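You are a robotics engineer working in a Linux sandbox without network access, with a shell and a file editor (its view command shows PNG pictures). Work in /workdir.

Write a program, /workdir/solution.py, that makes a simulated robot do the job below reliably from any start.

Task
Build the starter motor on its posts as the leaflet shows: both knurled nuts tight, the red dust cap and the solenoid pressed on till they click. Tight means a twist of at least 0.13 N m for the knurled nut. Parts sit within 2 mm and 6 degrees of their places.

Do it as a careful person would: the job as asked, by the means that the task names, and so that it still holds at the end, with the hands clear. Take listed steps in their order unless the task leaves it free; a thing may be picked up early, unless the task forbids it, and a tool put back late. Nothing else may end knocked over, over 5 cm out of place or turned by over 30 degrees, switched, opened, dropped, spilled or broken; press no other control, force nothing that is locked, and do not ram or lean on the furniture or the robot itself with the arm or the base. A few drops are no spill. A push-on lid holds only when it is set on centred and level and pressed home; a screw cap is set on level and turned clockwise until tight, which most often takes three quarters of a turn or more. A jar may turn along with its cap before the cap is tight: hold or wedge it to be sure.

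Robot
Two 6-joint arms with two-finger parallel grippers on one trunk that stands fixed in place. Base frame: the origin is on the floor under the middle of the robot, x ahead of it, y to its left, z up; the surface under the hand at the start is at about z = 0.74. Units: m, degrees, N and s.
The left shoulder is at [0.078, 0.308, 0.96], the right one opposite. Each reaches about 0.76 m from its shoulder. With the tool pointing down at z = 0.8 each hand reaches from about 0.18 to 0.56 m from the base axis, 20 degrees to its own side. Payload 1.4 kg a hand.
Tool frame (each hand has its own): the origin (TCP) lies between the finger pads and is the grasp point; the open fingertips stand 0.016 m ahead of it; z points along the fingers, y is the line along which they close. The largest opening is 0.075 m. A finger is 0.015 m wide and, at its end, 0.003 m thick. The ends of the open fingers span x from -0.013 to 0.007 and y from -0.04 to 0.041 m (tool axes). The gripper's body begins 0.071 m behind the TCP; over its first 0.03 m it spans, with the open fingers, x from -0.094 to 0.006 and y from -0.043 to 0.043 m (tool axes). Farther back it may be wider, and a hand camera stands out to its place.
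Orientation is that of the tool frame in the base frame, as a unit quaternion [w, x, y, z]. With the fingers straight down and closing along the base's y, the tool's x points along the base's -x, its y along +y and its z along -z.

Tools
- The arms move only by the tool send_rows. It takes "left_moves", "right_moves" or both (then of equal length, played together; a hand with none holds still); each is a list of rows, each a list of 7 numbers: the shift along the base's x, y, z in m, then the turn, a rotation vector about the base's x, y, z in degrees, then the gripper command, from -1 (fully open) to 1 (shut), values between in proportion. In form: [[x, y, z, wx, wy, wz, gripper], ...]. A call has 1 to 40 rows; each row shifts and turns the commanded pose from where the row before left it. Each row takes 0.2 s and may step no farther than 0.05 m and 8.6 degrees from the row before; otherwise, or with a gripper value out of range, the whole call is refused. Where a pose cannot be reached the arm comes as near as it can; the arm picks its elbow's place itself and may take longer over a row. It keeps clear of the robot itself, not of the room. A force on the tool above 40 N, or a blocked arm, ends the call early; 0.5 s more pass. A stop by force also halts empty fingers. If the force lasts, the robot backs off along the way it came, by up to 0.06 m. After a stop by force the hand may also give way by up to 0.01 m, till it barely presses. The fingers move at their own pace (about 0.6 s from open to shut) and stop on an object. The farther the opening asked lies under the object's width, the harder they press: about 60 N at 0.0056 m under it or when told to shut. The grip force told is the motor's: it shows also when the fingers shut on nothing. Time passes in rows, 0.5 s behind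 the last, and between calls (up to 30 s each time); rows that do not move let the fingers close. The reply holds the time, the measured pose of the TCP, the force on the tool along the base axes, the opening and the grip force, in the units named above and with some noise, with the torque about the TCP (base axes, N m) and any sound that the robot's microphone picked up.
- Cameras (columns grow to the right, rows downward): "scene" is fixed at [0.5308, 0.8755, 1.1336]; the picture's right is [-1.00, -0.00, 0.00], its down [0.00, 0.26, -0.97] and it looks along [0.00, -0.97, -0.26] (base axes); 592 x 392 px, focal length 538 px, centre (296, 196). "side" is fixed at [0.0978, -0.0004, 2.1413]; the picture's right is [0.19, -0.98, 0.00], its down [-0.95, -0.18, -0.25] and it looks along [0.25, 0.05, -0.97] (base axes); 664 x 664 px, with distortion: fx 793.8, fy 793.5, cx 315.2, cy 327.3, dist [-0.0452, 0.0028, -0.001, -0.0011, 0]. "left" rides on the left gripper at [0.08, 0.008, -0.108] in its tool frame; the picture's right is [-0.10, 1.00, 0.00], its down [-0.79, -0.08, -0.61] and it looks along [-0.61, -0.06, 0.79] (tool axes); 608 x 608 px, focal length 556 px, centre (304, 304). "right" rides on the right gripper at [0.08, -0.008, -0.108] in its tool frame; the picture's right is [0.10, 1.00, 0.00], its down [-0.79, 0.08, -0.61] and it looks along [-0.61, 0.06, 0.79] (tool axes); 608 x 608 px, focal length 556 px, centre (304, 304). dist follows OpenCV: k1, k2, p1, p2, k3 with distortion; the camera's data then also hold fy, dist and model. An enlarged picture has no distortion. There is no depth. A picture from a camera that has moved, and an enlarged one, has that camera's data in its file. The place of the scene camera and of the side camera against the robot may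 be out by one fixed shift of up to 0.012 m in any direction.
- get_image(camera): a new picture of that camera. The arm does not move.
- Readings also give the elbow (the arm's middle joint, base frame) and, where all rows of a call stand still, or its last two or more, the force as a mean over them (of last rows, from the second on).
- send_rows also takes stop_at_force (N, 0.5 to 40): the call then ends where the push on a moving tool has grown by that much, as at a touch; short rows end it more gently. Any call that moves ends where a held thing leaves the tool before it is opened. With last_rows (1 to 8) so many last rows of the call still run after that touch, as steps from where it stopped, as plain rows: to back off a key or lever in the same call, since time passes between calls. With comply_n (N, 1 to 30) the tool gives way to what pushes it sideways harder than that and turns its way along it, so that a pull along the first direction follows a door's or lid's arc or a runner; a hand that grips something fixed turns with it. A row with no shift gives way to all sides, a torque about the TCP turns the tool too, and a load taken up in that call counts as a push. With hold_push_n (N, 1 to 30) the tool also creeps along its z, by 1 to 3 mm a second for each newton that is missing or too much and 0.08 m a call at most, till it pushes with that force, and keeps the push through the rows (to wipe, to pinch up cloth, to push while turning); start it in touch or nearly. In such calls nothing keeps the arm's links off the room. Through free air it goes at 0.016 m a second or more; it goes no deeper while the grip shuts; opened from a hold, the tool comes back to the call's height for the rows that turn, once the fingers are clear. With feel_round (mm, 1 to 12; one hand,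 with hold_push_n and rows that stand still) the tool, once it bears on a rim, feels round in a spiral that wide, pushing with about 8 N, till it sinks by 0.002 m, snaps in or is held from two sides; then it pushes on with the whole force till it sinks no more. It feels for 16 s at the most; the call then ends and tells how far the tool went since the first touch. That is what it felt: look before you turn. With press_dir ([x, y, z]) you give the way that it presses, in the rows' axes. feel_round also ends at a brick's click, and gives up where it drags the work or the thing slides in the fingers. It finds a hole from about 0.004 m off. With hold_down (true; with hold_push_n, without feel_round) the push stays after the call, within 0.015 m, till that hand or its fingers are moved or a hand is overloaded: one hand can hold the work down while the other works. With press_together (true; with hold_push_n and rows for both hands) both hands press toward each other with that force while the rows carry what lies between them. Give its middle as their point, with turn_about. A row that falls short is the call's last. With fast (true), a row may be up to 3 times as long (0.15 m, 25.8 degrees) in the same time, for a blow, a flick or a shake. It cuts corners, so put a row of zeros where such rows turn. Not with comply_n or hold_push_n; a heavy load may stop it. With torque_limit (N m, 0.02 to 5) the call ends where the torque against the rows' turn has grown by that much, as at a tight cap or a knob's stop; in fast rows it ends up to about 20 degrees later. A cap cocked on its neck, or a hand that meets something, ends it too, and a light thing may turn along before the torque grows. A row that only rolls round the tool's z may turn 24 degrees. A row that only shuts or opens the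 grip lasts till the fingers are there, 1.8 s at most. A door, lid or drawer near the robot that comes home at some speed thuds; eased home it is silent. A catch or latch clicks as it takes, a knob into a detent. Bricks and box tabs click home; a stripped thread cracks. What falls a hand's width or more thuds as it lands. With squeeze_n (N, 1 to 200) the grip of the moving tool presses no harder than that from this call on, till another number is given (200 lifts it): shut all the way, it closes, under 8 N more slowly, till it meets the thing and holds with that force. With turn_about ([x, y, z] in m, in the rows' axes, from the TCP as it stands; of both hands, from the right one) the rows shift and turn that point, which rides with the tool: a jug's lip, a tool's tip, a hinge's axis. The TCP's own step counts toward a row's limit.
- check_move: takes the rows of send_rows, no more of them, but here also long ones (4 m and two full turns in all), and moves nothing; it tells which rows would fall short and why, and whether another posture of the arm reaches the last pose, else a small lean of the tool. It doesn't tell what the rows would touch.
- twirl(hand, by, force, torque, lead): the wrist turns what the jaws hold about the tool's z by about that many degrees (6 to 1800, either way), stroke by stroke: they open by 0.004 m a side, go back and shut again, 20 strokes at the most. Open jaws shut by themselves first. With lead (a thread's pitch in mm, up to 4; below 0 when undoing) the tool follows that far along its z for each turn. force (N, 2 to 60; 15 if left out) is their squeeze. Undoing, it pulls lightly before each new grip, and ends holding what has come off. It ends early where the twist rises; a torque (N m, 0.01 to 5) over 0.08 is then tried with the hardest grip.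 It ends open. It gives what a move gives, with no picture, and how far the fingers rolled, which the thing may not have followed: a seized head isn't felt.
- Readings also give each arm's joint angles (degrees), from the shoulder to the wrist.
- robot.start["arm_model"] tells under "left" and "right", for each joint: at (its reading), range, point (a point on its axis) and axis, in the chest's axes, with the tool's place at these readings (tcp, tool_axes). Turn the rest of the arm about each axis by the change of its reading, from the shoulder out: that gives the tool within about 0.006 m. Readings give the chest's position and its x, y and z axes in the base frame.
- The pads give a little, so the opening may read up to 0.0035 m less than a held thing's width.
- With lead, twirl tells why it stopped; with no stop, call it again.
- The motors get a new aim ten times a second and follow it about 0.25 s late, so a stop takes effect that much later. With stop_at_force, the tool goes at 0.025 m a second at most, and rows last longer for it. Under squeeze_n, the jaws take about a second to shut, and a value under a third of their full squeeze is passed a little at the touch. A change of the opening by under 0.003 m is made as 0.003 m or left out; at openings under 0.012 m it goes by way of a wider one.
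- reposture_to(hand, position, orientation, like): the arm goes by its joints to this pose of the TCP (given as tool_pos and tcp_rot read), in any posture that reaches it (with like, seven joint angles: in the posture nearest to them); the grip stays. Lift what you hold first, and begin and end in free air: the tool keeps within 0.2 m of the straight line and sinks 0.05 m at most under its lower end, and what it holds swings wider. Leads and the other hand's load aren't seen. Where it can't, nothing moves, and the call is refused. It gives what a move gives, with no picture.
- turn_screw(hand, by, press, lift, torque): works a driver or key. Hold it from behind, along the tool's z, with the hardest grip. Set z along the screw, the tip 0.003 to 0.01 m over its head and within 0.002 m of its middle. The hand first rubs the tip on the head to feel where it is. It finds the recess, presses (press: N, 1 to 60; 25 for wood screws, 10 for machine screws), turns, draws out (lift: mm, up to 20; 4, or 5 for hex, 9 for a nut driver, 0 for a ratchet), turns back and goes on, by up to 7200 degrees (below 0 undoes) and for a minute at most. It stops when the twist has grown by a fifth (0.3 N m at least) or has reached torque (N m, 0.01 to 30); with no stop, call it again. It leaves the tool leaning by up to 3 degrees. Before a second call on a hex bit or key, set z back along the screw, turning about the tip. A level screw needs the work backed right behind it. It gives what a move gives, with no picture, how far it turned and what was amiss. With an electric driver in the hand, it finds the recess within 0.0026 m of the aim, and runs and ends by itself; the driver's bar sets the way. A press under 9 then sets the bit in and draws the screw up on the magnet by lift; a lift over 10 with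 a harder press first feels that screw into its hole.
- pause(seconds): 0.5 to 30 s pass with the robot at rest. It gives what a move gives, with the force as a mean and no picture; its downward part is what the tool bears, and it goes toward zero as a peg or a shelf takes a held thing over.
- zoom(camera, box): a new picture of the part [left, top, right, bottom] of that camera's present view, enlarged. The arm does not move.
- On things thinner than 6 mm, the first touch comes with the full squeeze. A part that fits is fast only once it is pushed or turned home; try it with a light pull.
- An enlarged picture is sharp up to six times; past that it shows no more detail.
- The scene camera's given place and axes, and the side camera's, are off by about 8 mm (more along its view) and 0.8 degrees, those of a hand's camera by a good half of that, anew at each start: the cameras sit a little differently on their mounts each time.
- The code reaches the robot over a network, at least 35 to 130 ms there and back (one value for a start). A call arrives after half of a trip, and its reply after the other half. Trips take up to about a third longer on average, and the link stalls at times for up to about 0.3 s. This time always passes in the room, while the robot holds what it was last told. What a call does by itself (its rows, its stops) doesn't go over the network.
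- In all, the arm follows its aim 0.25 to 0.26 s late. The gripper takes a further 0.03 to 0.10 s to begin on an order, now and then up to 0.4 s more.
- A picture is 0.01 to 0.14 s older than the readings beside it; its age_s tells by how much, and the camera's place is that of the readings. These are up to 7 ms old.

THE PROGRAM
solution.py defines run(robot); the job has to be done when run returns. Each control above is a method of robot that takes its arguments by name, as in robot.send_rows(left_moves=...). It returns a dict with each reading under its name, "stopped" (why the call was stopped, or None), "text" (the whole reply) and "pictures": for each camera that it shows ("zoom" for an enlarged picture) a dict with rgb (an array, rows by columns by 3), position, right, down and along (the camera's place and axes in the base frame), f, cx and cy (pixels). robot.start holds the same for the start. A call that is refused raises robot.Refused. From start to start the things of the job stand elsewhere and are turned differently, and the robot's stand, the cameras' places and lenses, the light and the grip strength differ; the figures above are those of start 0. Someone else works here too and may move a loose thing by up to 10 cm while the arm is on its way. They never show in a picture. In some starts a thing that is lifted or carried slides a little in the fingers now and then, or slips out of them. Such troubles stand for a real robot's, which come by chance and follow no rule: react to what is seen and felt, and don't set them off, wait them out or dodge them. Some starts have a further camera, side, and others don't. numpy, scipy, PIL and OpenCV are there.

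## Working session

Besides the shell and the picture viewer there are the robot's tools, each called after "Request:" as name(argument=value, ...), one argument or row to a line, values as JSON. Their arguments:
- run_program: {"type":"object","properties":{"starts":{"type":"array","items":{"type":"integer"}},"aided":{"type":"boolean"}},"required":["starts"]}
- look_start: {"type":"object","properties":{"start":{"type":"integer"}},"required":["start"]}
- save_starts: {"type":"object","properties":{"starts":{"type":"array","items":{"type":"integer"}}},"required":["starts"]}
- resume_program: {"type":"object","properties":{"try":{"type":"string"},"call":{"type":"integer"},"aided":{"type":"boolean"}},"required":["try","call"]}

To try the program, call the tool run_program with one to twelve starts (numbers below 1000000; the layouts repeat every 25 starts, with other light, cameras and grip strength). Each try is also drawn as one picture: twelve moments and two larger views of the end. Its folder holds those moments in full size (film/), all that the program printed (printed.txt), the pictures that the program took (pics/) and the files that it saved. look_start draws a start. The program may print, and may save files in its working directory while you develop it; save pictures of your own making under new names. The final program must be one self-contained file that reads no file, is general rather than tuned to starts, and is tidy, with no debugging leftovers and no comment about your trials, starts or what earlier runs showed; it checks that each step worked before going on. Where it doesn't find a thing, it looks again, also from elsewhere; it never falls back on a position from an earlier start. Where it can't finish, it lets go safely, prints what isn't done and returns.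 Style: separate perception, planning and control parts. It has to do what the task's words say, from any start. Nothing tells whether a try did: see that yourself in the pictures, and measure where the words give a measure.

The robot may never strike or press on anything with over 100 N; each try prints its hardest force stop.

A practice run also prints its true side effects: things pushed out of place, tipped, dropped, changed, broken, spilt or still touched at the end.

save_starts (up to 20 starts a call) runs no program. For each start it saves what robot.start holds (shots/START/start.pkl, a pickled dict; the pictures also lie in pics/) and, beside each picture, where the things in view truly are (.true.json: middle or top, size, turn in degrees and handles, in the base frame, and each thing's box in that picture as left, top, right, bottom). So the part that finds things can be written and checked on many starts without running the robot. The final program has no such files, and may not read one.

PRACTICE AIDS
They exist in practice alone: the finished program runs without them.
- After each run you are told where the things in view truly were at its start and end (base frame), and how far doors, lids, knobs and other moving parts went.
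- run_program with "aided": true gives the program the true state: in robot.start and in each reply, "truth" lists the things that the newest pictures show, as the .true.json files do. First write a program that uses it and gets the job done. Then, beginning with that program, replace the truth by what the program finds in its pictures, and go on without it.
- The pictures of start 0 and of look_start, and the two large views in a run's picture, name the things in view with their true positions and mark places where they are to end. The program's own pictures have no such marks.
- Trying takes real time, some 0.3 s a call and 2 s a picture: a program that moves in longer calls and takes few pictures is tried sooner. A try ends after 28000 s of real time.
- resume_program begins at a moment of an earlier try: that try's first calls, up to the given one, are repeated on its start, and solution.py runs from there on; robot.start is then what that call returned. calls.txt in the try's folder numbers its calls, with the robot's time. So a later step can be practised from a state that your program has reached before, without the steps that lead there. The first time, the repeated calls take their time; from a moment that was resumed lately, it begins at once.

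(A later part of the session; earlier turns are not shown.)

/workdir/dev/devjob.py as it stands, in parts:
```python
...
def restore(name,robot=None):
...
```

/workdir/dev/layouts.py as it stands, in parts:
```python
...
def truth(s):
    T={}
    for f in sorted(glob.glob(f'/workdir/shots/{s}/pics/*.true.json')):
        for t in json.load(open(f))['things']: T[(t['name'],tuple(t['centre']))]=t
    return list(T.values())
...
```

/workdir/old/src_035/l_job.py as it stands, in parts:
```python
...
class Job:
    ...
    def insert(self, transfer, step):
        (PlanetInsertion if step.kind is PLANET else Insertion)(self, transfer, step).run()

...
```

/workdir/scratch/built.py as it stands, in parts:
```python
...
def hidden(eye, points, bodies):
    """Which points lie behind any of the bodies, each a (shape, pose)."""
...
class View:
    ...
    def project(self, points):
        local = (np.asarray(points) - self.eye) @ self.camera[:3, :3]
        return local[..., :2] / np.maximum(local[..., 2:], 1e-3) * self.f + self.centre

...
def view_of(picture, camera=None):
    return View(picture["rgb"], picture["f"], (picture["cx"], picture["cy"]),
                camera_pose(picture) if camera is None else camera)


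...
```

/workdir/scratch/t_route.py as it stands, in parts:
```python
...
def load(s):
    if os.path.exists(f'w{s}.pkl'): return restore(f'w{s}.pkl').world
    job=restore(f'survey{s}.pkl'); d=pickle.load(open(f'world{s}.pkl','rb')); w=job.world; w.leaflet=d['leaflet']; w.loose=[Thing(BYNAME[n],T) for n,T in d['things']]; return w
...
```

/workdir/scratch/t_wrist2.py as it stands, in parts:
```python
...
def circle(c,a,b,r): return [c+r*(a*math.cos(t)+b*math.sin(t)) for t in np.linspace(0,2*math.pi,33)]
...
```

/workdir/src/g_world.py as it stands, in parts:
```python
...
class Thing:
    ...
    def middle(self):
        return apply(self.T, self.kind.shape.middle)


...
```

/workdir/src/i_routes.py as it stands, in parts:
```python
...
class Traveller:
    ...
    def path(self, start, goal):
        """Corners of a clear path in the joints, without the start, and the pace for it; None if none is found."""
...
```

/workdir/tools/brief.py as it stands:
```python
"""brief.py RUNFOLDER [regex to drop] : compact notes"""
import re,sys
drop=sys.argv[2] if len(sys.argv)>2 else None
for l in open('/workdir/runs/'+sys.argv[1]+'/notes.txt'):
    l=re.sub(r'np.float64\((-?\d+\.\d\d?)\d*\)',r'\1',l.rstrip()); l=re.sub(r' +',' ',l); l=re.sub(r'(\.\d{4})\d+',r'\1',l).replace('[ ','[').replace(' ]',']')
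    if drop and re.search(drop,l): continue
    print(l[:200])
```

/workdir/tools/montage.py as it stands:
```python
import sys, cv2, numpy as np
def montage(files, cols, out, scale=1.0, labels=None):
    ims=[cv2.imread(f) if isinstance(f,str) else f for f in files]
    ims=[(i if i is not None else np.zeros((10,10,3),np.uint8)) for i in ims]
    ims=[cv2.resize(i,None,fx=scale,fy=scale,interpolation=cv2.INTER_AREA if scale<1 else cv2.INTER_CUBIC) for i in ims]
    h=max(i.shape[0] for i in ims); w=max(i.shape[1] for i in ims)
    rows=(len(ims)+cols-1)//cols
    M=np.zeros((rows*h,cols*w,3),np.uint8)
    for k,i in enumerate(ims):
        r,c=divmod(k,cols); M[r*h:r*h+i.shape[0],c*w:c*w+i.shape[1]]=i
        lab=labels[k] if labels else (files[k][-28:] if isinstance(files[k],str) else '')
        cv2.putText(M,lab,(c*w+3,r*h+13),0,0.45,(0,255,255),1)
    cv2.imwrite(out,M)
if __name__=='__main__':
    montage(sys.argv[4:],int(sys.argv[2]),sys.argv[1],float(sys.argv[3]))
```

View /workdir/scratch/v1.png

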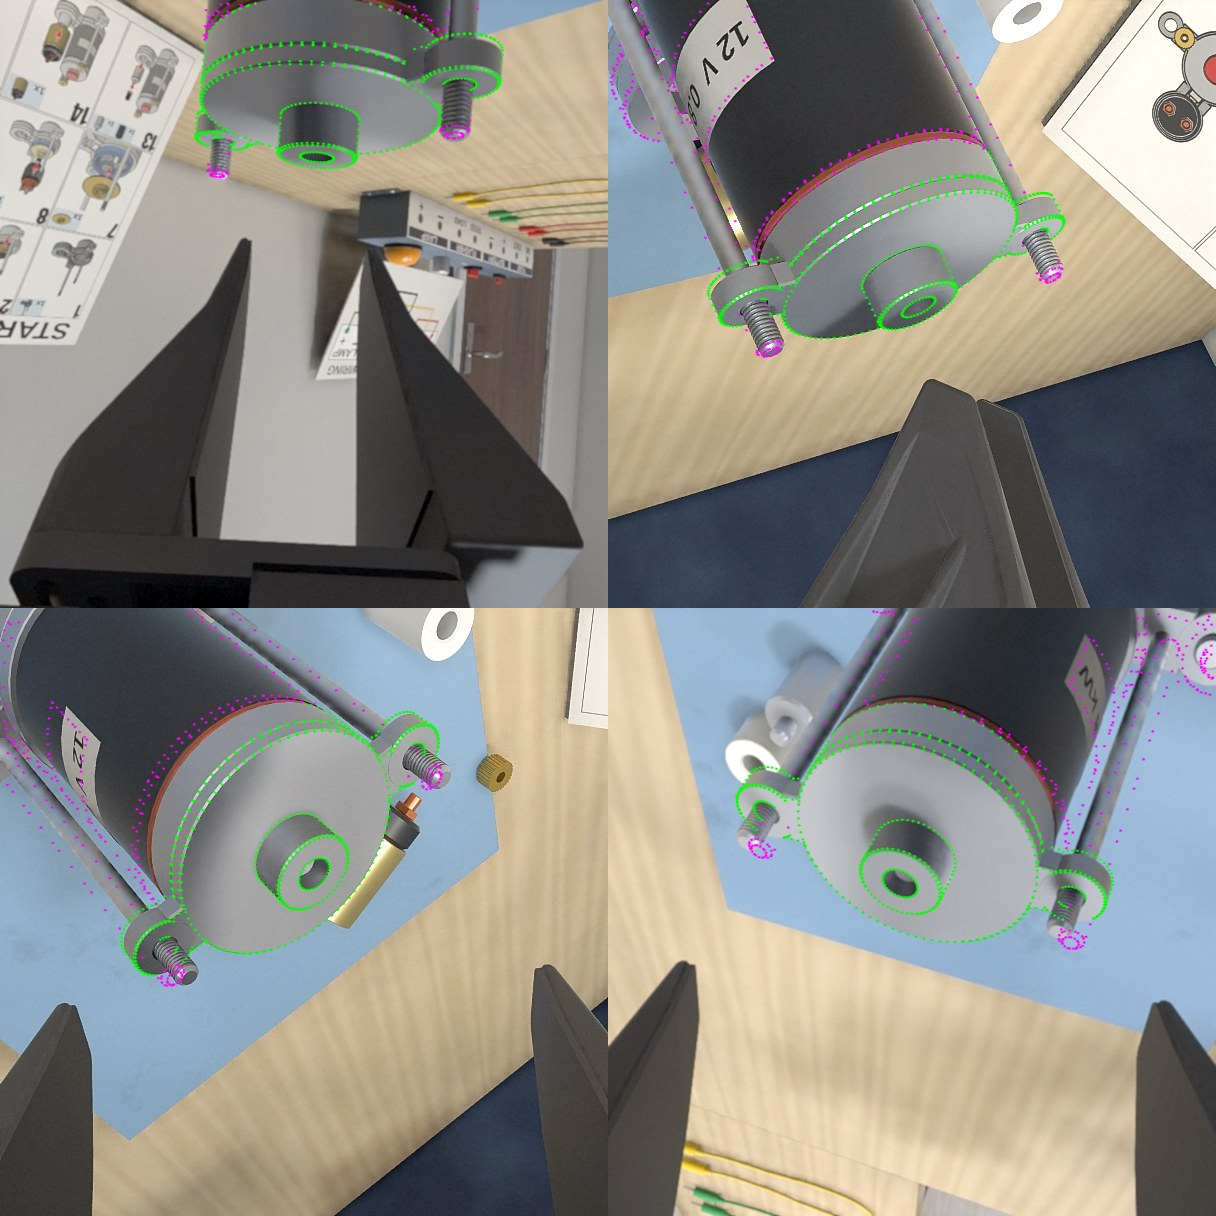

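```bash
cd /workdir && python3 tools/brief.py 041_start43 "candidate| load | miss miss|swing|housing|board|found|FOUND" | cut -c1-190 | head -70
```

```text
STEP s0 call 50 t 114 real 361 in calls 98 cpu 57 MB 371
 62 114.3 == kind pinion drive hand right cost 3.0 tilt 60.0 lift 0.0130 direct True
 63 128.0 locate score [0.62] n [266] moved [-0.26 -0.67 0.55 -0.59 2.21 0.04] paint 0.78
 64 130.8 at grip miss [0.84 0.59 0.53 -0.14 -0.17 -0.11]
 65 132.1 shut width 0.0339 miss [0.69 0.5 0.35 -0.11 -0.14 -0.12]
 66 134.7 TROUBLE trouble the grip has missed the pinion drive
 67 134.7 == kind pinion drive hand right cost 3.0 tilt 60.0 lift 0.0130 direct True
 68 139.9 locate score [0.72] n [325] moved [-0.13 -1.13 0.42 0.61 -1.16 -0.01] paint 0.81
 69 143.8 at grip miss [0.61 -0.08 0.97 0.14 -0.07 -0.23]
 70 145.2 shut width 0.0339 miss [0.43 0.05 0.63 0.2 -0.03 -0.16]
 71 147.7 TROUBLE trouble the grip has missed the pinion drive
 72 147.7 == kind pinion drive hand right cost 3.3 tilt 60.0 lift 0.0090 direct True
 73 153.5 locate score [0.68] n [319] moved [-0.38 2.13 0.27 -0.72 -0.59 0.01] paint 0.71
 74 157.4 at grip miss [-0.49 -0.11 -0.35 -0.02 0.25 -0.]
 75 159.1 shut width 0.0211 miss [-0.5 -0.21 -0.56 -0.09 0.27 -0.08]
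 82 189.9 down foot [0.04 0.42 21.05] strain [0.06 0.1 0.01 0.11 0.1 -0.46]
 83 193.4 after score [0. 0.83] n [0 173] moved [-0.01 -0.29 0.27 -0.14 -0.18 -0.02] anchors [0.99 0.79] paint 0.92
STEP s1 call 93 t 193 real 481 in calls 193 cpu 69 MB 371
 84 193.4 == kind shift fork hand right cost 2.6 tilt 60.0 lift 0.0 direct False
 85 200.2 locate score [0.62] n [194] moved [-1.45 3.14 -0.14 -1.26 1.31 -0.14] paint 0.58
 86 208.7 at grip miss [0.02 0.18 0.89 0.26 -0.25 -0.48]
 87 210.5 shut width 0.0066 miss [-0.29 0.19 1.59 0.19 -0.13 -0.49]
 88 231.2 set over 2.6424 strain [-0.14 0.31 0.02 1.84 0.1 -0.16]
 89 233.4 == kind shift fork hand left cost 2.7 tilt 10.0 lift 0.008 direct True
 90 246.7 locate score [0.85] n [178] moved [3.18 0.88 -0.03 0.12 -0.09 0.54] paint 0.78
 91 252.9 at grip miss [-0.24 0.43 -0. -0.12 0.1 0.38]
 92 255.0 shut width 0.0109 miss [-1.04 1.12 -0.26 0.02 0.24 0.37]
108 301.3 after score [0.82 0.72] n [140 82] moved [0.28 0.1 0.02 0.55 0.02 0.6] anchors [0.79 0.8] paint 0.43
STEP s2 call 161 t 301 real 633 in calls 325 cpu 84 MB 371
109 301.3 == kind ring gear hand left cost 2.4 tilt -40.0 lift 0.003 direct True
110 310.4 locate score [0.78] n [600] moved [0.19 -0.04 0.16 -0.35 0.17 -0.] paint 0.76
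111 313.5 at grip miss [0.63 -0.53 -0.45 -0.29 -0.09 -0.04]
112 315.3 shut width 0.0511 miss [0.1 0.18 -0.92 -0.02 -0.01 -0.22]
121 348.5 after score [0.72 0.71] n [600 387] moved [-0.17 0.27 -0.16 -0.07 0.06 2.49] anchors [0.71 0.69] paint 0.75
STEP s3 call 188 t 348 real 709 in calls 396 cpu 87 MB 371
122 348.5 == kind planet carrier hand left cost 2.9 tilt 60.0 lift 0.021 direct True
123 361.9 locate score [0.6] n [351] moved [-3.11 2.5 -0.02 -0.61 0.12 0.19] paint 0.91
124 365.0 at grip miss [0.99 -0.47 0.82 -0.12 -0.36 0.23]
125 367.7 shut width 0.0 miss [0.4 0.16 -0.41 0.13 0.06 0.22]
126 370.4 TROUBLE trouble the grip has missed the planet carrier
127 370.4 == kind planet carrier hand left cost 3.0 tilt 10.0 lift 0.031 direct True
128 379.2 locate score [0.18] n [407] moved [0.98 -3.97 0.28 0.32 0.04 36.56] paint 0.03
129 379.2 TROUBLE trouble the planet carrier is not where it was
142 419.4 TROUBLE trouble the planet carrier can't be gripped where it seems to lie
180 614.1 TROUBLE trouble the planet carrier can't be gripped where it seems to lie
231 876.8 TROUBLE trouble the planet carrier can't be gripped where it seems to lie
269 1064.0 TROUBLE trouble the planet carrier can't be gripped where it seems to lie
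GAVE UP the planet carrier could not be put in its place ['fit the planet carrier']
STEP end call 493 t 1089 real 1811 in calls 956 cpu 336 MB 371
```

```bash
cd /workdir && python3 tools/brief.py 041_start48 " load | miss miss|swing|housing|board|FOUND| turn | press | nut " | grep -n -i "spring" | cut -c1-190 | head -30
```

```text
20: 53 75.8 candidate kind return spring merit 0.3 credit 0.45 at [174.58 -58.95 750.97] score [0.07 0.83] n [112 112]
21: 54 75.8 candidate kind return spring merit 0.28 credit 0.44 at [456.92 24.14 758.61] score [0.39 0.49 0.49] n [69 112 112]
22: 55 75.8 candidate kind return spring merit 0.28 credit 0.42 at [416.23 158.27 759.31] score [0.43 0.49 0.39] n [112 112 112]
23: 56 75.8 found missing [] doubtful [('pinion drive', 0.51), ('return spring', 0.45)]
28: 61 132.3 candidate kind return spring merit 0.29 credit 0.53 at [175.13 -60.68 751.61] score [0.66 0.07 0.83] n [112 112 121]
29: 62 132.3 candidate kind return spring merit 0.17 credit 0.32 at [320.53 34.99 758.73] score [0.32 0.24 0.38] n [92 81 93]
30: 63 132.3 candidate kind return spring merit 0.14 credit 0.29 at [322.05 22.24 763.18] score [0.33 0.28 0.35] n [70 58 82]
160:388 1253.7 == kind return spring hand left cost 2.3 tilt -3.3707 lift 0.0 direct True
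162:390 1264.1 TROUBLE trouble the return spring is not where it was
163:391 1280.9 candidate kind return spring merit 0.21 credit 0.31 at [175.36 -62.93 750.91] score [0.03 0.88 0.02] n [119 112 111]
164:392 1280.9 candidate kind return spring merit 0.18 credit 0.45 at [154.31 -170.9 746.8] score [0.45] n [78]
165:393 1280.9 candidate kind return spring merit 0.17 credit 0.23 at [154.44 -186.3 746.84] score [0.47 0.02] n [78 88]
166:394 1280.9 found missing [] doubtful [('return spring', 0.45)]
167:395 1292.0 candidate kind return spring merit 0.21 credit 0.31 at [175.36 -62.93 750.91] score [0.03 0.88 0.02] n [119 112 111]
168:396 1292.0 candidate kind return spring merit 0.14 credit 0.55 at [307. 40.23 758.83] score [0.63] n [63]
169:397 1292.0 candidate kind return spring merit 0.13 credit 0.43 at [315.9 30.3 758.92] score [0.43] n [107]
172:400 1292.0 TROUBLE trouble the return spring can't be gripped where it seems to lie
173:401 1314.9 candidate kind return spring merit 0.27 credit 0.41 at [175.79 -58.16 750.76] score [0.77 0.03] n [120 111]
174:402 1314.9 candidate kind return spring merit 0.13 credit 0.48 at [167.78 171.1 746.82] score [0.48] n [111]
175:403 1314.9 candidate kind return spring merit 0.11 credit 0.48 at [168.46 152.22 746.75] score [0.48] n [111]
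176:404 1314.9 found missing [] doubtful [('return spring', 0.48)]
177:405 1322.5 candidate kind return spring merit 0.27 credit 0.41 at [175.79 -58.16 750.76] score [0.77 0.03] n [120 111]
178:406 1322.5 candidate kind return spring merit 0.1 credit 0.34 at [315.39 35.82 758.86] score [0.37] n [85]
179:407 1322.5 candidate kind return spring merit 0.07 credit 0.13 at [166.89 65.54 746.79] score [0.03 0.36] n [111 73]
180:408 1322.5 found missing ['return spring'] doubtful []
181:409 1331.8 candidate kind return spring merit 0.38 credit 0.52 at [176.06 -59.11 750.87] score [0.75 0.76 0.04] n [121 112 112]
182:410 1331.8 candidate kind return spring merit 0.1 credit 0.21 at [165.32 -62.37 747.56] score [0.22 0.4 0.02] n [40 112 112]
183:411 1331.8 candidate kind return spring merit 0.1 credit 0.34 at [315.39 35.82 758.86] score [0.37] n [85]
185:413 1331.8 == kind return spring hand left cost 3.0 tilt -7.8805 lift 0.0 direct True
187:415 1342.4 TROUBLE trouble the return spring is not where it was
```

```bash
cd /workdir && python3 tools/brief.py 041_start48 | grep -E "^ *(389|414) "; grep -i -A1 "spring" runs/041_start48/printed.txt | head -5; python3 - <<'EOF'
import sys
sys.path.insert(0,'/workdir/dev')
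import layouts
for s,name in ((23,'spring'),(18,'carrier'),(18,'pinion')):
    t=layouts.truth(s)
    for k,v in (t.items() if isinstance(t,dict) else enumerate(t)):
        if name in str(k)+str(v): print(s,k,v)
EOF
python3 -c "
import cv2,numpy as np,glob
ims=[cv2.imread(glob.glob(f'runs/041_start{s}/n/{k}_*.jpg')[0]) for s,k in ((48,'389'),(48,'414'),(43,'123'),(43,'063'),(43,'068'),(43,'073'))]
ims=[cv2.resize(i,(608,608)) for i in ims]
cv2.imwrite('scratch/v1.png',np.vstack([np.hstack(ims[:3]),np.hstack(ims[3:])]))
"
```

```text
389 1264.1 locate score [0.16] n [116] moved [-0.75 -4.28 0.01 0.28 -0.18 0.01] paint 0.92
414 1342.4 locate score [0.18] n [119] moved [-0.01 -1.64 0.01 -0.46 -0.04 0.01] paint 0.92
23 13 {'name': 'return spring', 'centre': [0.181, -0.062, 0.751], 'size': [0.013, 0.013, 0.022], 'yaw': 150.0, 'tilt': 0, 'foot_top_z': [0.74, 0.762], 'box': [230, 306, 239, 316]}
18 3 {'name': 'planet carrier', 'centre': [0.507, 0.106, 0.785], 'size': [0.037, 0.037, 0.067], 'yaw': 91.0, 'tilt': 0, 'foot_top_z': [0.752, 0.819], 'box': [184, 374, 213, 404]}
18 0 {'name': 'pinion drive', 'centre': [0.576, -0.208, 0.761], 'size': [0.036, 0.036, 0.042], 'yaw': -88.0, 'tilt': 0, 'foot_top_z': [0.74, 0.782], 'box': [286, 196, 310, 226]}
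```

View /workdir/scratch/v1.png

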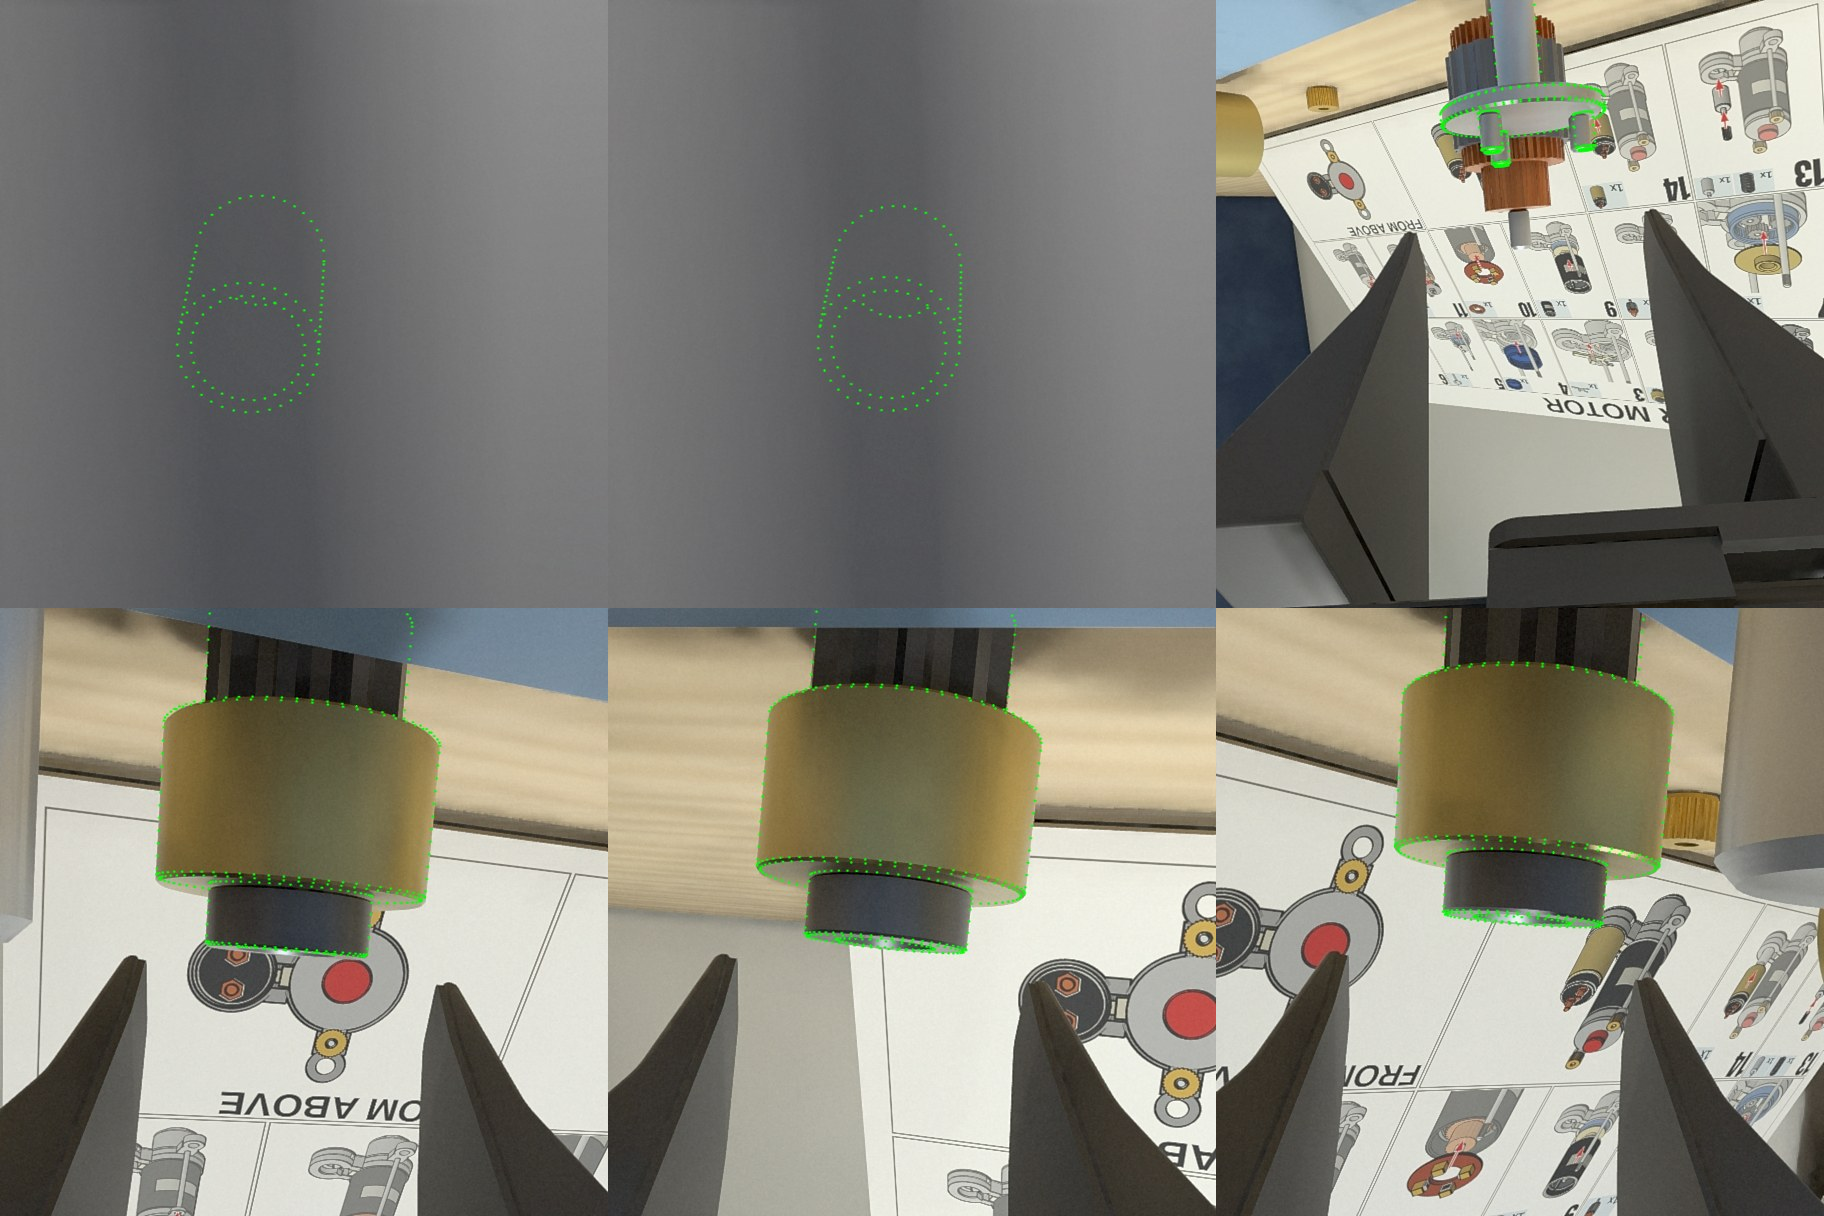

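```bash
cd /workdir && cat src/d_parts.py
```

```text
from c_solids import *
from collections import namedtuple

TABLE_HEIGHT, BOARD_THICKNESS = 0.74, 12 * MM
BOARD_HALF, BOARD_MIDDLE = np.array([0.15, 0.275]), np.array([24.7, -14.85, -0.8]) * MM
STUD, SEAT, PIN_CIRCLE = 38.0, -58.0, 13.7
FULL_OPENING = 75 * MM
FINGER_SECTIONS = np.array([(16, 5.4, -5.45, 2.7), (5.5, 5.6, -14.9, 4.35), (-14.5, 7.4, -28.9, 6.55),
                            (-36, 7.4, -51.4, 15.6), (-51.5, 7.4, -77.4, 22), (-71, 7.4, -96, 25)])


def finger_shape(side):
    """A finger in the tool frame, its pad at y = 0. Each section gives z, front x, back x and thickness."""
    outlines = [[(front, 0, z), (front, side * thick, z), (back, side * thick, z), (back, 0, z)]
                for z, front, back, thick in FINGER_SECTIONS]
    return Shape([Block(a, b, "black") for a, b in zip(outlines, outlines[1:])])


FINGERS = {side: finger_shape(side) for side in (-1, 1)}
GRIPPER_BODY = Shape([box(-95, 7, -46, 46, -91, -67, "black"), box(-93, -73, -16, 16, -112, -91, "black"),
                      Tube(29, -195, -91, "black", at=(-44, 0))])
CAMERA_BODY = Shape([box(-20, 76, -12, 12, -131, -119, "black"),
                     Block(*([(x, y, z) for x, z in ((89, -105), (104, -120), (85, -139), (70, -124))]
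                             for y in (-22, 22)), "black")])


def gripper_bodies(tool, width):
    return [(FINGERS[side], tool @ pose(p=EY * side * width / 2)) for side in (-1, 1)] + [(GRIPPER_BODY, tool)]


def housing_shape():
    """The housing on its posts. Its frame is the bench frame: z up from the board along the motor's axis."""
    slot, seat_slot, seat = (-90, 27), (90, 45), (0, SEAT)
    solids = [Tube(32, 53, 63, "steel", 26.25, (0.4, 0.5, 0, 1.2), notch=slot),
              Tube(32, 43, 53, "steel", 19.75, (0.5, 0.4), notch=slot),
              Tube(26.25, 43, 54, "steel", 18.55, (0, 0, 0, 1.2), notch=slot),
              Tube(22.4, 7.6, 43, "steel", 18.55, (1,)), Tube(18.55, 7.6, 11, "steel", 5.5),
              Tube(23, 54, 63, "steel", 11.35, (0.4, 0.4, 0, 1.2), at=seat, notch=seat_slot),
              Tube(23, 43, 54, "steel", 5.6, (0.5, 0.4), at=seat, notch=seat_slot),
              Tube(9.9, -0.8, 43, "black", at=(0, -64))]
    for k in (-1, 1):
        post = (k * 53, 0)
        solids += [Tube(2.9, 54, 170, "steel", bevels=(0, 1), at=(k * STUD, 0)), Tube(9.9, -0.8, 43, "black", at=post),
                   Tube(10.95, 43, 54, "steel", 5.4, (0.4, 0.4), at=post),
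                   Tube(5, 43, 56, "steel", bevels=(0, 1), at=post),
                   box(k * 30, k * 46, -9.05, 9.05, 43, 54, "steel"), box(k * 6.6, k * 15.5, -41, -28, 43, 62.7, "steel")]
    return Shape(solids, slot=SLOT)


SLOT = box(-6.55, 6.55, -56, -16, 45, 63.5, "steel")
HOUSING = housing_shape()
BOARD_TOP = Shape([box(-150, 150, -275, 275, -1.2, -1, "board").placed(pose(p=BOARD_MIDDLE))])

# A place to grip: its width and extent along the part's axis (mm), where its middle lies in the tool's x and y
# (mm), and the turns about the part's axis at which it exists (None: all round).
Hold = namedtuple("Hold", "width z0 z1 at turns", defaults=((0, 0), None))


class Kind:
    """A kind of part. period is the turn after which it looks the same (0: any); flips: the same upside down."""

    def __init__(self, name, solids, holds, grams, period=0, flips=False, squeeze=40, stands=True, lying_tilt=90):
        self.name, self.shape, self.holds = name, Shape(solids), holds
        self.grams, self.period, self.flips, self.squeeze = grams, period, flips, squeeze
        self.stands, self.lying_tilt = stands, lying_tilt
        self.height = self.shape.skin[:, 2].max()


def fork_solids():
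    solids = [box(-12, 31.5, -4, 4, 0, 4.3, "white"), box(-0.25, 7.3, -6.1, 6.1, 4.3, 16, "white"),
              prism([(-11.8, 8.2), (-11.8, -8.2), (-15.7, -3.65), (-15.7, 3.65)], 0, 4.3, "white")]
    for k in (-1, 1):
        solids += [prism([(-31.5, k * 15.1), (-19.5, k * 15.1), (-22.7, k * 11.6), (-31.5, k * 11.6)], 0, 4.3, "white"),
                   prism([(-19.5, k * 15.1), (-11.8, k * 8.2), (-15.7, k * 3.65), (-22.7, k * 11.6)], 0, 4.3, "white")]
    return solids


def walls(width, z0, z1, radius):
    return [Hold(width, z0, z1, (0, k * radius)) for k in (-1, 1)]


QUARTERS, THIRDS = (0, 90, 180, 270), (0, 120, 240)
PINION = Kind("pinion drive", [Tube(13, 0, 14, "dark", 5.3, rough=1.2), Tube(18, 14, 34, "brass", 5.3, (0.4, 0.4)),
                               Tube(11, 34, 42, "dark", 5.25, (0, 0.3, 0, 1.5))],
              [Hold(22, 34, 42), Hold(36, 14, 34)], 180)
FORK = Kind("shift fork", fork_solids(),
            [Hold(7.55, 4.3, 16, (0, -3.5), (90,)), Hold(7.55, 4.3, 16, (0, 3.5), (270,)),
             Hold(12.2, 4.3, 16, (3.5, 0), (0,)), Hold(12.2, 4.3, 16, (-3.5, 0), (180,))], 5, period=360,
            lying_tilt=0)
RING = Kind("ring gear", [Tube(26, 0, 3.2, "blue", 5.3, (1.2, 0, 0, 1.5)), Tube(26, 3.2, 20, "blue", 22.2, (0, 0.4, 0, 1)),
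                          Tube(22.2, 3.2, 16, "blue", 21.4, rough=0.5)], [Hold(52, 1.5, 20), *walls(3.8, 5, 20, 24.1)], 55)
CARRIER = Kind("planet carrier", [Tube(5, 0, 56, "steel", bevels=(1,)), Tube(18.7, 56, 59, "steel", bevels=(0.3, 0.3))]
               + [Tube(2.2, 59, 67, "steel", bevels=(0, 0.6), at=heading(a)[:2] * PIN_CIRCLE) for a in THIRDS],
               [Hold(37.4, 56, 59), Hold(10, 1, 56)], 50, period=120, stands=False, lying_tilt=76)
PLANET = Kind("planet gear", [Tube(8.5, 0, 8, "dark", 2.68, rough=0.4)], [Hold(16, 0, 8)], 10, flips=True, squeeze=25)
TOOTH_PITCH = 24
TOOTHED_PLANET = Shape([Tube(7.03, 0, 8.1, "dark", 2.69)] + [Tooth((6.88, 1.05), (8.49, 0.4), 8.1, a, "dark") for a in range(0, 360, TOOTH_PITCH)])
COVER = Kind("gear cover plate", [Tube(22, 0, 3, "brass", 5.5, (1,)), Tube(26, 3, 5, "brass", 5.5, (0.3, 0.3)),
                                  Tube(10, 5, 13, "brass", 5.5, (0, 0.3, 0, 1.5))], [Hold(20, 5, 13)], 80,
             lying_tilt=0)
ARMATURE = Kind("armature", [Tube(5.3, 0, 9, "dark", rough=0.5), Tube(5, 9, 24.5, "steel"),
                             Tube(18.7, 24.5, 32, "copper", rough=0.5), Tube(21.2, 32, 64, "dark", rough=0.4),
                             Tube(18.7, 64, 71, "copper", rough=0.5), Tube(12.3, 71, 87, "copper", rough=0.3),
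                             Tube(4, 87, 102, "steel", bevels=(0, 1.2))],
                [Hold(24.6, 71, 87), Hold(42.4, 32, 64), Hold(8, 87, 101)], 480, squeeze=60, stands=False)
LABEL = Label(30.1, 31.3, 51.6, 180, 50)
FRAME = Kind("field frame", [Tube(30, 0, 80, "black", 26.36, (0.4, 0.4, 1.2, 1.2)),
                             Tube(26.36, 14, 66, "black", 22.2, (0, 0, 1.2, 1.2)), LABEL],
             [Hold(60, 0, 80), *walls(3.64, 66, 80, 28.2)], 460, period=360, squeeze=60)
BRUSH_PLATE = Kind("brush plate", [Tube(26, 0, 3, "brown", 13.2, (1,)), Tube(30, 3, 5.3, "brown", 13.2, (0.3, 0.3))]
                   + [box(14.6, 23.6, -5, 5, 5.3, 14, "gold", yaw=a) for a in QUARTERS]
                   + [box(12.8, 14.6, -3.7, 3.7, 7.5, 13, "black", yaw=a) for a in QUARTERS],
                   [Hold(47.2, 5.3, 14, turns=QUARTERS), Hold(60, 3, 5.3)], 30, period=90, lying_tilt=0)
BRACKET = Kind("end bracket", [Tube(30, 0, 10, "steel", 26.5, (0.4, 0.3)), Tube(30, 10, 14, "steel", 4.26, (0.3, 0.4)),
                               Tube(10, 14, 24, "steel", 4.26, (0, 0.4))]
               + [Tube(8, 7, 14, "steel", 3.4, (0.3, 0.3), at=(k * STUD, 0), notch=(90 + 90 * k, 40)) for k in (-1, 1)]
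               + [box(k * 28, k * 33, -6.5, 6.5, 7, 14, "steel") for k in (-1, 1)],
               [Hold(20, 14, 24), Hold(60, 0, 14)], 90, period=180, lying_tilt=0)
CAP = Kind("dust cap", [Tube(13, 0, 9.5, "red", 10, (0.3, 0.2)), Tube(13, 9.5, 12, "red", 0, (0.2, 1))],
           [Hold(26, 0, 11)], 5, squeeze=20)
NUT = Kind("knurled nut", [Tube(6.8, 0, 1.2, "gold", 3.3, (0, 0, 1.1)), Tube(8.85, 1.2, 12, "gold", 3.2, rough=0.25)],
           [Hold(18, 1, 12)], 15, squeeze=25)
PLUNGER = Kind("solenoid plunger", [Tube(11, 0, 34, "steel", bevels=(0.5, 1.3)), Tube(4, 34, 45, "steel", bevels=(0, 1.2))],
               [Hold(22, 0, 33), Hold(8, 34, 44)], 60)
SPRING = Kind("return spring", [Tube(6.2, 0, 20.6, "dark", 5, rough=0.3)], [Hold(12.6, 0, 20.6)], 5, flips=True, squeeze=15)
SOLENOID = Kind("solenoid", [Tube(21, 0, 48, "brass", 11.3, (0.4, 0.4, 2)), Tube(20, 48, 62, "black", 0, (0, 1.8))]
                + [prism([heading(a)[:2] * 6.8 + (k * 10, 0) for a in range(0, 360, 60)], 62, 65.5, "copper") for k in (-1, 1)]
                + [Tube(3.3, 65.5, 73, "copper", at=(k * 10, 0)) for k in (-1, 1)], [Hold(42, 0, 48)], 300, period=180, squeeze=60)
HOLDERS = Shape([Tube(13.7, -0.8, top, "white", 5.5, (0, 0.5, 0, 0.8), at=at) for at, top in (((133.2, -80.3), 40.7), ((124.5, 120.1), 20.7))])
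LEAFLET = Shape([Block(*([(x + dx, y, z) for x, y, z in ((0, -210, 2), (0, 210, 2), (149, 210, 259), (149, -210, 259))]
                         for dx in (4, 0)), "white")])
KINDS = (PINION, FORK, RING, CARRIER, PLANET, COVER, ARMATURE, FRAME, BRUSH_PLATE, BRACKET, CAP, NUT, PLUNGER, SPRING,
         SOLENOID)

# A tight spot on a part's way down: the height of its foot there, the height on the part that meets the spot, the
# play (all mm), and whether the spot belongs to the step's base rather than to the housing.
Gate = namedtuple("Gate", "height lead play on_base", defaults=(False,))
# A step of the leaflet. seat: x, y, z (mm) and turn of the part in the bench frame. slide: how far above its seat
# the part is guided well enough to be let go. base: an earlier part, with play of its own, that this one goes onto.
# tilts: how the tool may lean against the part's axis.
ANY_TILT = -180, 180
Step = namedtuple("Step", "kind seat gates slide base tilts", defaults=(None, ANY_TILT))
STEPS = [Step(PINION, (0, 0, 11, 0), [Gate(40, 14, 1.7)], 22),
         Step(FORK, (0, -27.8, 46, -90), [Gate(58.7, 4, 0.9), Gate(52.5, 0, 1.3)], 8),
         Step(RING, (0, 0, 54, 0), [Gate(63, 0, 2.0)], 4),
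         Step(CARRIER, (0, 0, 3, 0), [Gate(57.2, 0, 2.2)], 36),
         *[Step(PLANET, (*heading(a)[:2] * PIN_CIRCLE, 62, 0), [Gate(74, 0, 1.5, True), Gate(70, 0, 0.9, True)], 10, CARRIER,
                (-45, -10)) for a in THIRDS],
         Step(COVER, (0, 0, 71, 0), [Gate(74, 0, 1.8)], 0),
         Step(ARMATURE, (0, 0, 62, 0), [Gate(84, 0, 1.6)], 0),
         Step(FRAME, (0, 0, 63, 0), [Gate(170, 0, 4), Gate(112, 14, 2.2, True), Gate(76, 0, 1.5)], 4, ARMATURE),
         Step(BRUSH_PLATE, (0, 0, 140, 45), [Gate(170, 0, 4), Gate(149, 0, 1.0, True)], 0, ARMATURE),
         Step(BRACKET, (0, 0, 145, 0), [Gate(163, 7, 1.3)], 4),
         Step(CAP, (0, 0, 160, 0), [Gate(169, 0, 1.0)], 0),
         *[Step(NUT, (k * STUD, 0, 159, 0), [Gate(170, 0, 1.2)], 0) for k in (1, -1)],
         Step(PLUNGER, (0, SEAT, 54, 0), [Gate(63, 0, 1.7)], 3),
         Step(SPRING, (0, SEAT, 88.7, 0), [Gate(99.7, 0, 1.9, True)], 4, PLUNGER),
         Step(SOLENOID, (0, SEAT, 63, 0), [Gate(110, 0, 4, True), Gate(88, 0, 2.5, True)], 0, PLUNGER)]


def seat_pose(step):
    return pose(turn(EZ, step.seat[3]), np.array(step.seat[:3]) * MM)
```

```bash
cd /workdir && cat dev/devjob.py | head -90; cat > scratch/t_48.py <<'EOF'
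import sys,pickle
sys.path.insert(0,'/workdir/dev')
from devjob import *
job=restore('/workdir/runs/041_start48/s16.pkl')
d=pickle.load(open('/workdir/runs/041_start48/n/389.pkl','rb'))
print(type(d), len(d))
v=d[0] if not isinstance(d,dict) else None
v=v[0] if isinstance(v,list) else v
print(v.eye)
sp=[t for t in job.world.loose if t.kind is SPRING][0]
print(sp.middle, hidden(v.eye, sp.middle[None], [(MOUNT,np.eye(4))]))
EOF
python3 scratch/t_48.py; python3 -c "
import cv2,numpy as np
a=cv2.imread('/workdir/shots/18/pics/000_scene.png'); b=cv2.imread('/workdir/runs/041_start43/film/'+sorted(__import__('os').listdir('/workdir/runs/041_start43/film'))[-1])
print(a.shape,b.shape)
cv2.imwrite('/workdir/scratch/v1.png',np.hstack([cv2.resize(a,(900,600)),cv2.resize(b,(int(b.shape[1]*600/b.shape[0]),600))]))"; ls runs/041_start43/film
```

```text
"""The job with notes and overlay pictures, for practice runs."""
import sys,os,time,pickle,traceback
for p in ('src','dev','tools'): sys.path.insert(0,'/workdir/'+p)
from p_job import *
import devnote
from montage import montage
np.set_printoptions(precision=2,suppress=True,linewidth=200)
LOG=open('notes.txt','w')
def devlog(*w): print(*w,file=LOG,flush=True)
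def draw(v,items,occ):
    im=(255*(v.rgb[:,:,::-1]/255.)**.75).astype(np.uint8).copy()
    for (sh,T),col in zip(items,((0,255,0),(255,0,255),(0,255,255))):
        P=seen_edges(sh,T,v,occ+[b for b in items if b[0] is not sh],most=1500)[0]
        for u in v.project(apply(T,P)): cv2.circle(im,(int((u[0]-.5)*16),int((u[1]-.5)*16)),10,col,-1,cv2.LINE_AA,4)
    return im
class DevJob(Job):
    count=0
    def __init__(self,robot):
        super().__init__(robot); devnote.HOOK[0]=self.note
    def note(self,tag,views=(),shapes=(),**kw):
        self.count+=1; out=[]
        for k,x in kw.items():
            if k=='fit': out.append('score %s n %s'%(x.scores,x.counts.astype(int)))
            elif k in('moved','miss','sd'): out.append('%s %s'%(k,np.r_[x[:3]/MM,np.degrees(x[3:])]))
            else: out.append('%s %s'%(k,x))
        devlog('%3d %.1f'%(self.count,self.rig.reply['t']),tag,*out)
        if views:
            os.makedirs('n',exist_ok=True)
            ims=[draw(v,[(sh,Ts[i]) for sh,Ts in shapes],[]) for i,v in enumerate(views)]
            cv2.imwrite('n/%03d_%s.jpg'%(self.count,tag.replace(' ','_')),np.hstack(ims),[1,88])
            dump(self,'n/%03d.pkl'%self.count,views=list(views),shapes=[Ts for _,Ts in shapes])
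BYNAME={k.name:k for k in KINDS}; BYNAME['starter armature']=ARMATURE
import copyreg
def kind_named(n): return BYNAME[n]
copyreg.pickle(Kind,lambda k:(kind_named,(k.name,)))
def unpack_view(d,jpg):
    v=View.__new__(View); v.__dict__=d; v.rgb=cv2.imdecode(jpg,1); v.paint_maps={}; v.hands=[]; v.__dict__.setdefault('balance',None); return v
copyreg.pickle(View,lambda v:(unpack_view,({k:x for k,x in v.__dict__.items() if k not in('rgb','store','paint_maps','hands')},cv2.imencode('.jpg',np.ascontiguousarray(v.rgb),[1,96,cv2.IMWRITE_JPEG_SAMPLING_FACTOR,cv2.IMWRITE_JPEG_SAMPLING_FACTOR_444])[1])))
def dump(job,name,**more):
    w=job.world; sh=w._shape; w._shape=(-1,None)
    pickle.dump(dict(world=w,arms=job.rig.arms,cal=job.calibration.__dict__,lenses={h:View(np.zeros((8,8,3),np.uint8),v.f,v.centre,v.camera) for h,v in job.sight.lenses.items()},reply={k:v for k,v in job.rig.reply.items() if k!='pictures'},count=job.count,
        balances=job.sight.balances,table=job.scout.table,last_seen=job.last_seen,nuts_tight=job.nuts_tight,**more),open(name,'wb')); w._shape=sh
def restore(name,robot=None):
    d=pickle.load(open(name,'rb')); job=DevJob.__new__(DevJob); job.robot=robot; job.count=d['count']
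    for v in d['lenses'].values(): v.rgb=np.zeros((608,608,3),np.uint8); v.size=np.array([608,608])
    job.calibration=Calibration.__new__(Calibration); job.calibration.__dict__=d['cal']; job.calibration.adopt(job.calibration.state)
    job.rig=Rig.__new__(Rig); job.rig.__dict__.update(robot=robot,calibration=job.calibration,reply=d['reply'],arms=d['arms'],heard='')
    job.world=d['world']; job.sight=Sight.__new__(Sight); job.sight.__dict__.update(robot=robot,rig=job.rig,calibration=job.calibration,lenses=d['lenses'],world=job.world,balances=d.get('balances',{}))
    job.mover=Mover(job.rig,job.calibration,job.world); devnote.HOOK[0]=job.note; job.scout=Scout(job); job.scout.table=d.get('table'); job.last_seen=d.get('last_seen',{}); job.nuts_tight=d.get('nuts_tight',False)
    for k,x in World(np.eye(4)).__dict__.items(): job.world.__dict__.setdefault(k,x)
    for v in d.get('views',()): v.hands=job.sight.hands(v.posture.hand)
    job.saved=d; return job
class Counting:
    """wraps the robot, counts calls"""
    def __init__(s,robot,n=0): s._r=robot; s.start=robot.start; s.Refused=robot.Refused; s.n=n; s.real=0; s.log=[]; s.job=None
    def __getattr__(s,k):
        f=getattr(s._r,k)
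        def g(**kw):
            t=time.time(); r=f(**kw); s.n+=1; s.real+=time.time()-t; s.last=r
            s.log.append(dict(n=s.n,real=time.time()-t,call=k,kw=kw,reply={a:b for a,b in r.items() if a not in('pictures','truth')},postures=s.job and {h:a.posture for h,a in s.job.rig.arms.items()},aims=s.job and {h:(a.aim.copy(),a.way.copy()) for h,a in s.job.rig.arms.items()}))
            return r
        return g
def drive(robot,state=None,last=18,patch=None):
    """state: None (from the start) or a pkl to restore"""
    import resource
    t0=time.time(); robot=Counting(robot)
    if state:
        job=restore(state,robot); robot.n=job.saved['call']; job.rig.take_reply(robot.start)
        for h in HANDS: job.rig.resync(h)
    else: job=DevJob(robot)
    robot.job=job
    def stamp(tag):
        dump(job,f'{tag}.pkl',call=robot.n); devlog('STEP',tag,'call',robot.n,'t %.0f real %.0f in calls %.0f cpu %.0f MB %d'%(job.rig.reply['t'],time.time()-t0,robot.real,time.process_time(),resource.getrusage(0).ru_maxrss//1000))
    class Enough(Exception): pass
    def build(step):
        i=len(job.world.built); stamp(f's{i}')
        if i>=last: raise Enough
        Job.build(job,step)
    def tighten(): stamp('nuts'); Job.tighten(job)
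    def find(kinds,area):
        V=job.scout.views; before=list(job.world.loose); ok=Scout.find(job.scout,kinds,area); loose=job.world.loose; job.world.loose=before
        dump(job,'find%03d.pkl'%job.count,views=V,kinds=kinds,area=area); job.world.loose=loose
        devlog('FOUND',', '.join('%s %.2f %s t%.0f'%(t.kind.name,t.score,(t.middle/MM).round().astype(int),angle_between(t.T[:3,2],EZ)) for t in loose if t not in before)); return ok
    job.build,job.tighten,job.scout.find=build,tighten,find
    try:
        if patch: patch(job)
        try:
            if not state: job.prepare()
            job.assemble(); devlog('DONE')
        except Stuck as trouble: devlog('GAVE UP',trouble,job.left_to_do()[:1]); dump(job,'crash.pkl',call=robot.n)
<class 'dict'> 12
(392, 592, 3) (400, 640, 3)
00_0s.png
01_40s.png
02_64s.png
03_139s.png
04_183s.png
05_267s.png
06_330s.png
07_466s.png
08_580s.png
09_810s.png
10_956s.png
11_1089s.pngTraceback (most recent call last):
  File "/workdir/scratch/t_48.py", line 9, in <module>
    print(v.eye)
          ^^^^^
AttributeError: 'NoneType' object has no attribute 'eye'
```

View /workdir/scratch/v1.png

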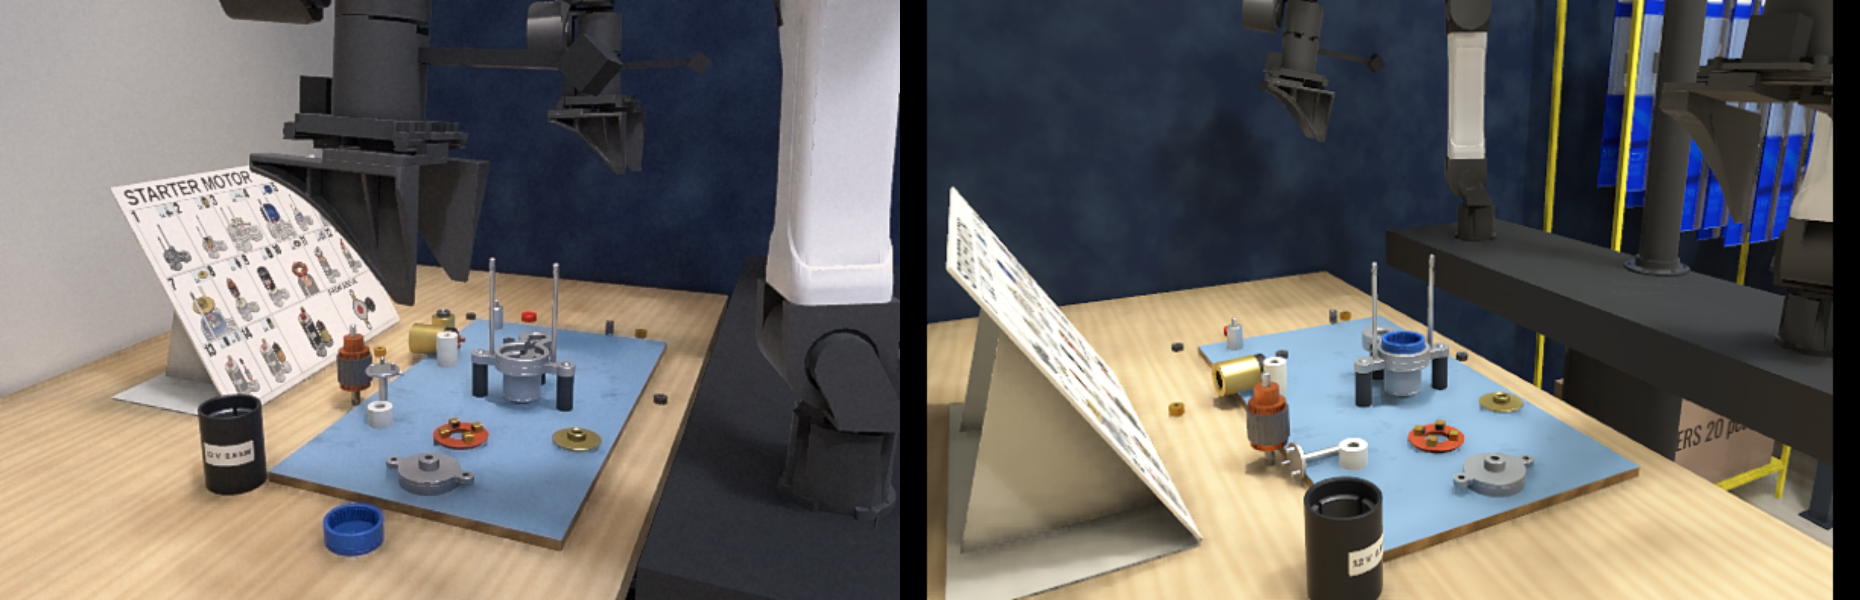

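```bash
cd /workdir && cat > scratch/t_48.py <<'EOF'
import sys,pickle
sys.path.insert(0,'/workdir/dev')
from devjob import *
import cv2
for n in (389,414):
    job=restore(f'/workdir/runs/041_start48/n/{n}.pkl')
    v=job.saved['views'][0]
    sp=[t for t in job.world.loose if t.kind is SPRING][0]
    print(v.eye, sp.middle, hidden(v.eye, sp.middle[None], [(MOUNT,np.eye(4))]))
# overlay mount on scene pictures
ims=[]
for s in (18,0,5):
    st=pickle.load(open(f'/workdir/shots/{s}/start.pkl','rb'))
    for cam in st['pictures']:
        if cam in('left','right'): continue
        v=view_of(st['pictures'][cam])
        im=np.ascontiguousarray(np.clip(v.rgb*1.6,0,255).astype(np.uint8))
        for u in v.project(MOUNT.skin[::3]): cv2.circle(im,tuple(np.round(u).astype(int).tolist()),0,(0,255,0),-1)
        ims.append(cv2.resize(im,(608,int(608*im.shape[0]/im.shape[1]))))
        ims[-1]=np.vstack([ims[-1],np.zeros((608-ims[-1].shape[0],608,3),np.uint8)])
print(len(ims))
ims+= [np.zeros_like(ims[0])]*6
cv2.imwrite('scratch/v1.png',np.vstack([np.hstack(ims[:3]),np.hstack(ims[3:6])])[...,::-1])
EOF
python3 scratch/t_48.py
```

```text
[ 0.11 -0.05  0.91] [ 0.18 -0.06  0.75] [False]
[ 0.12 -0.05  0.91] [ 0.18 -0.06  0.75] [False]
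6
```

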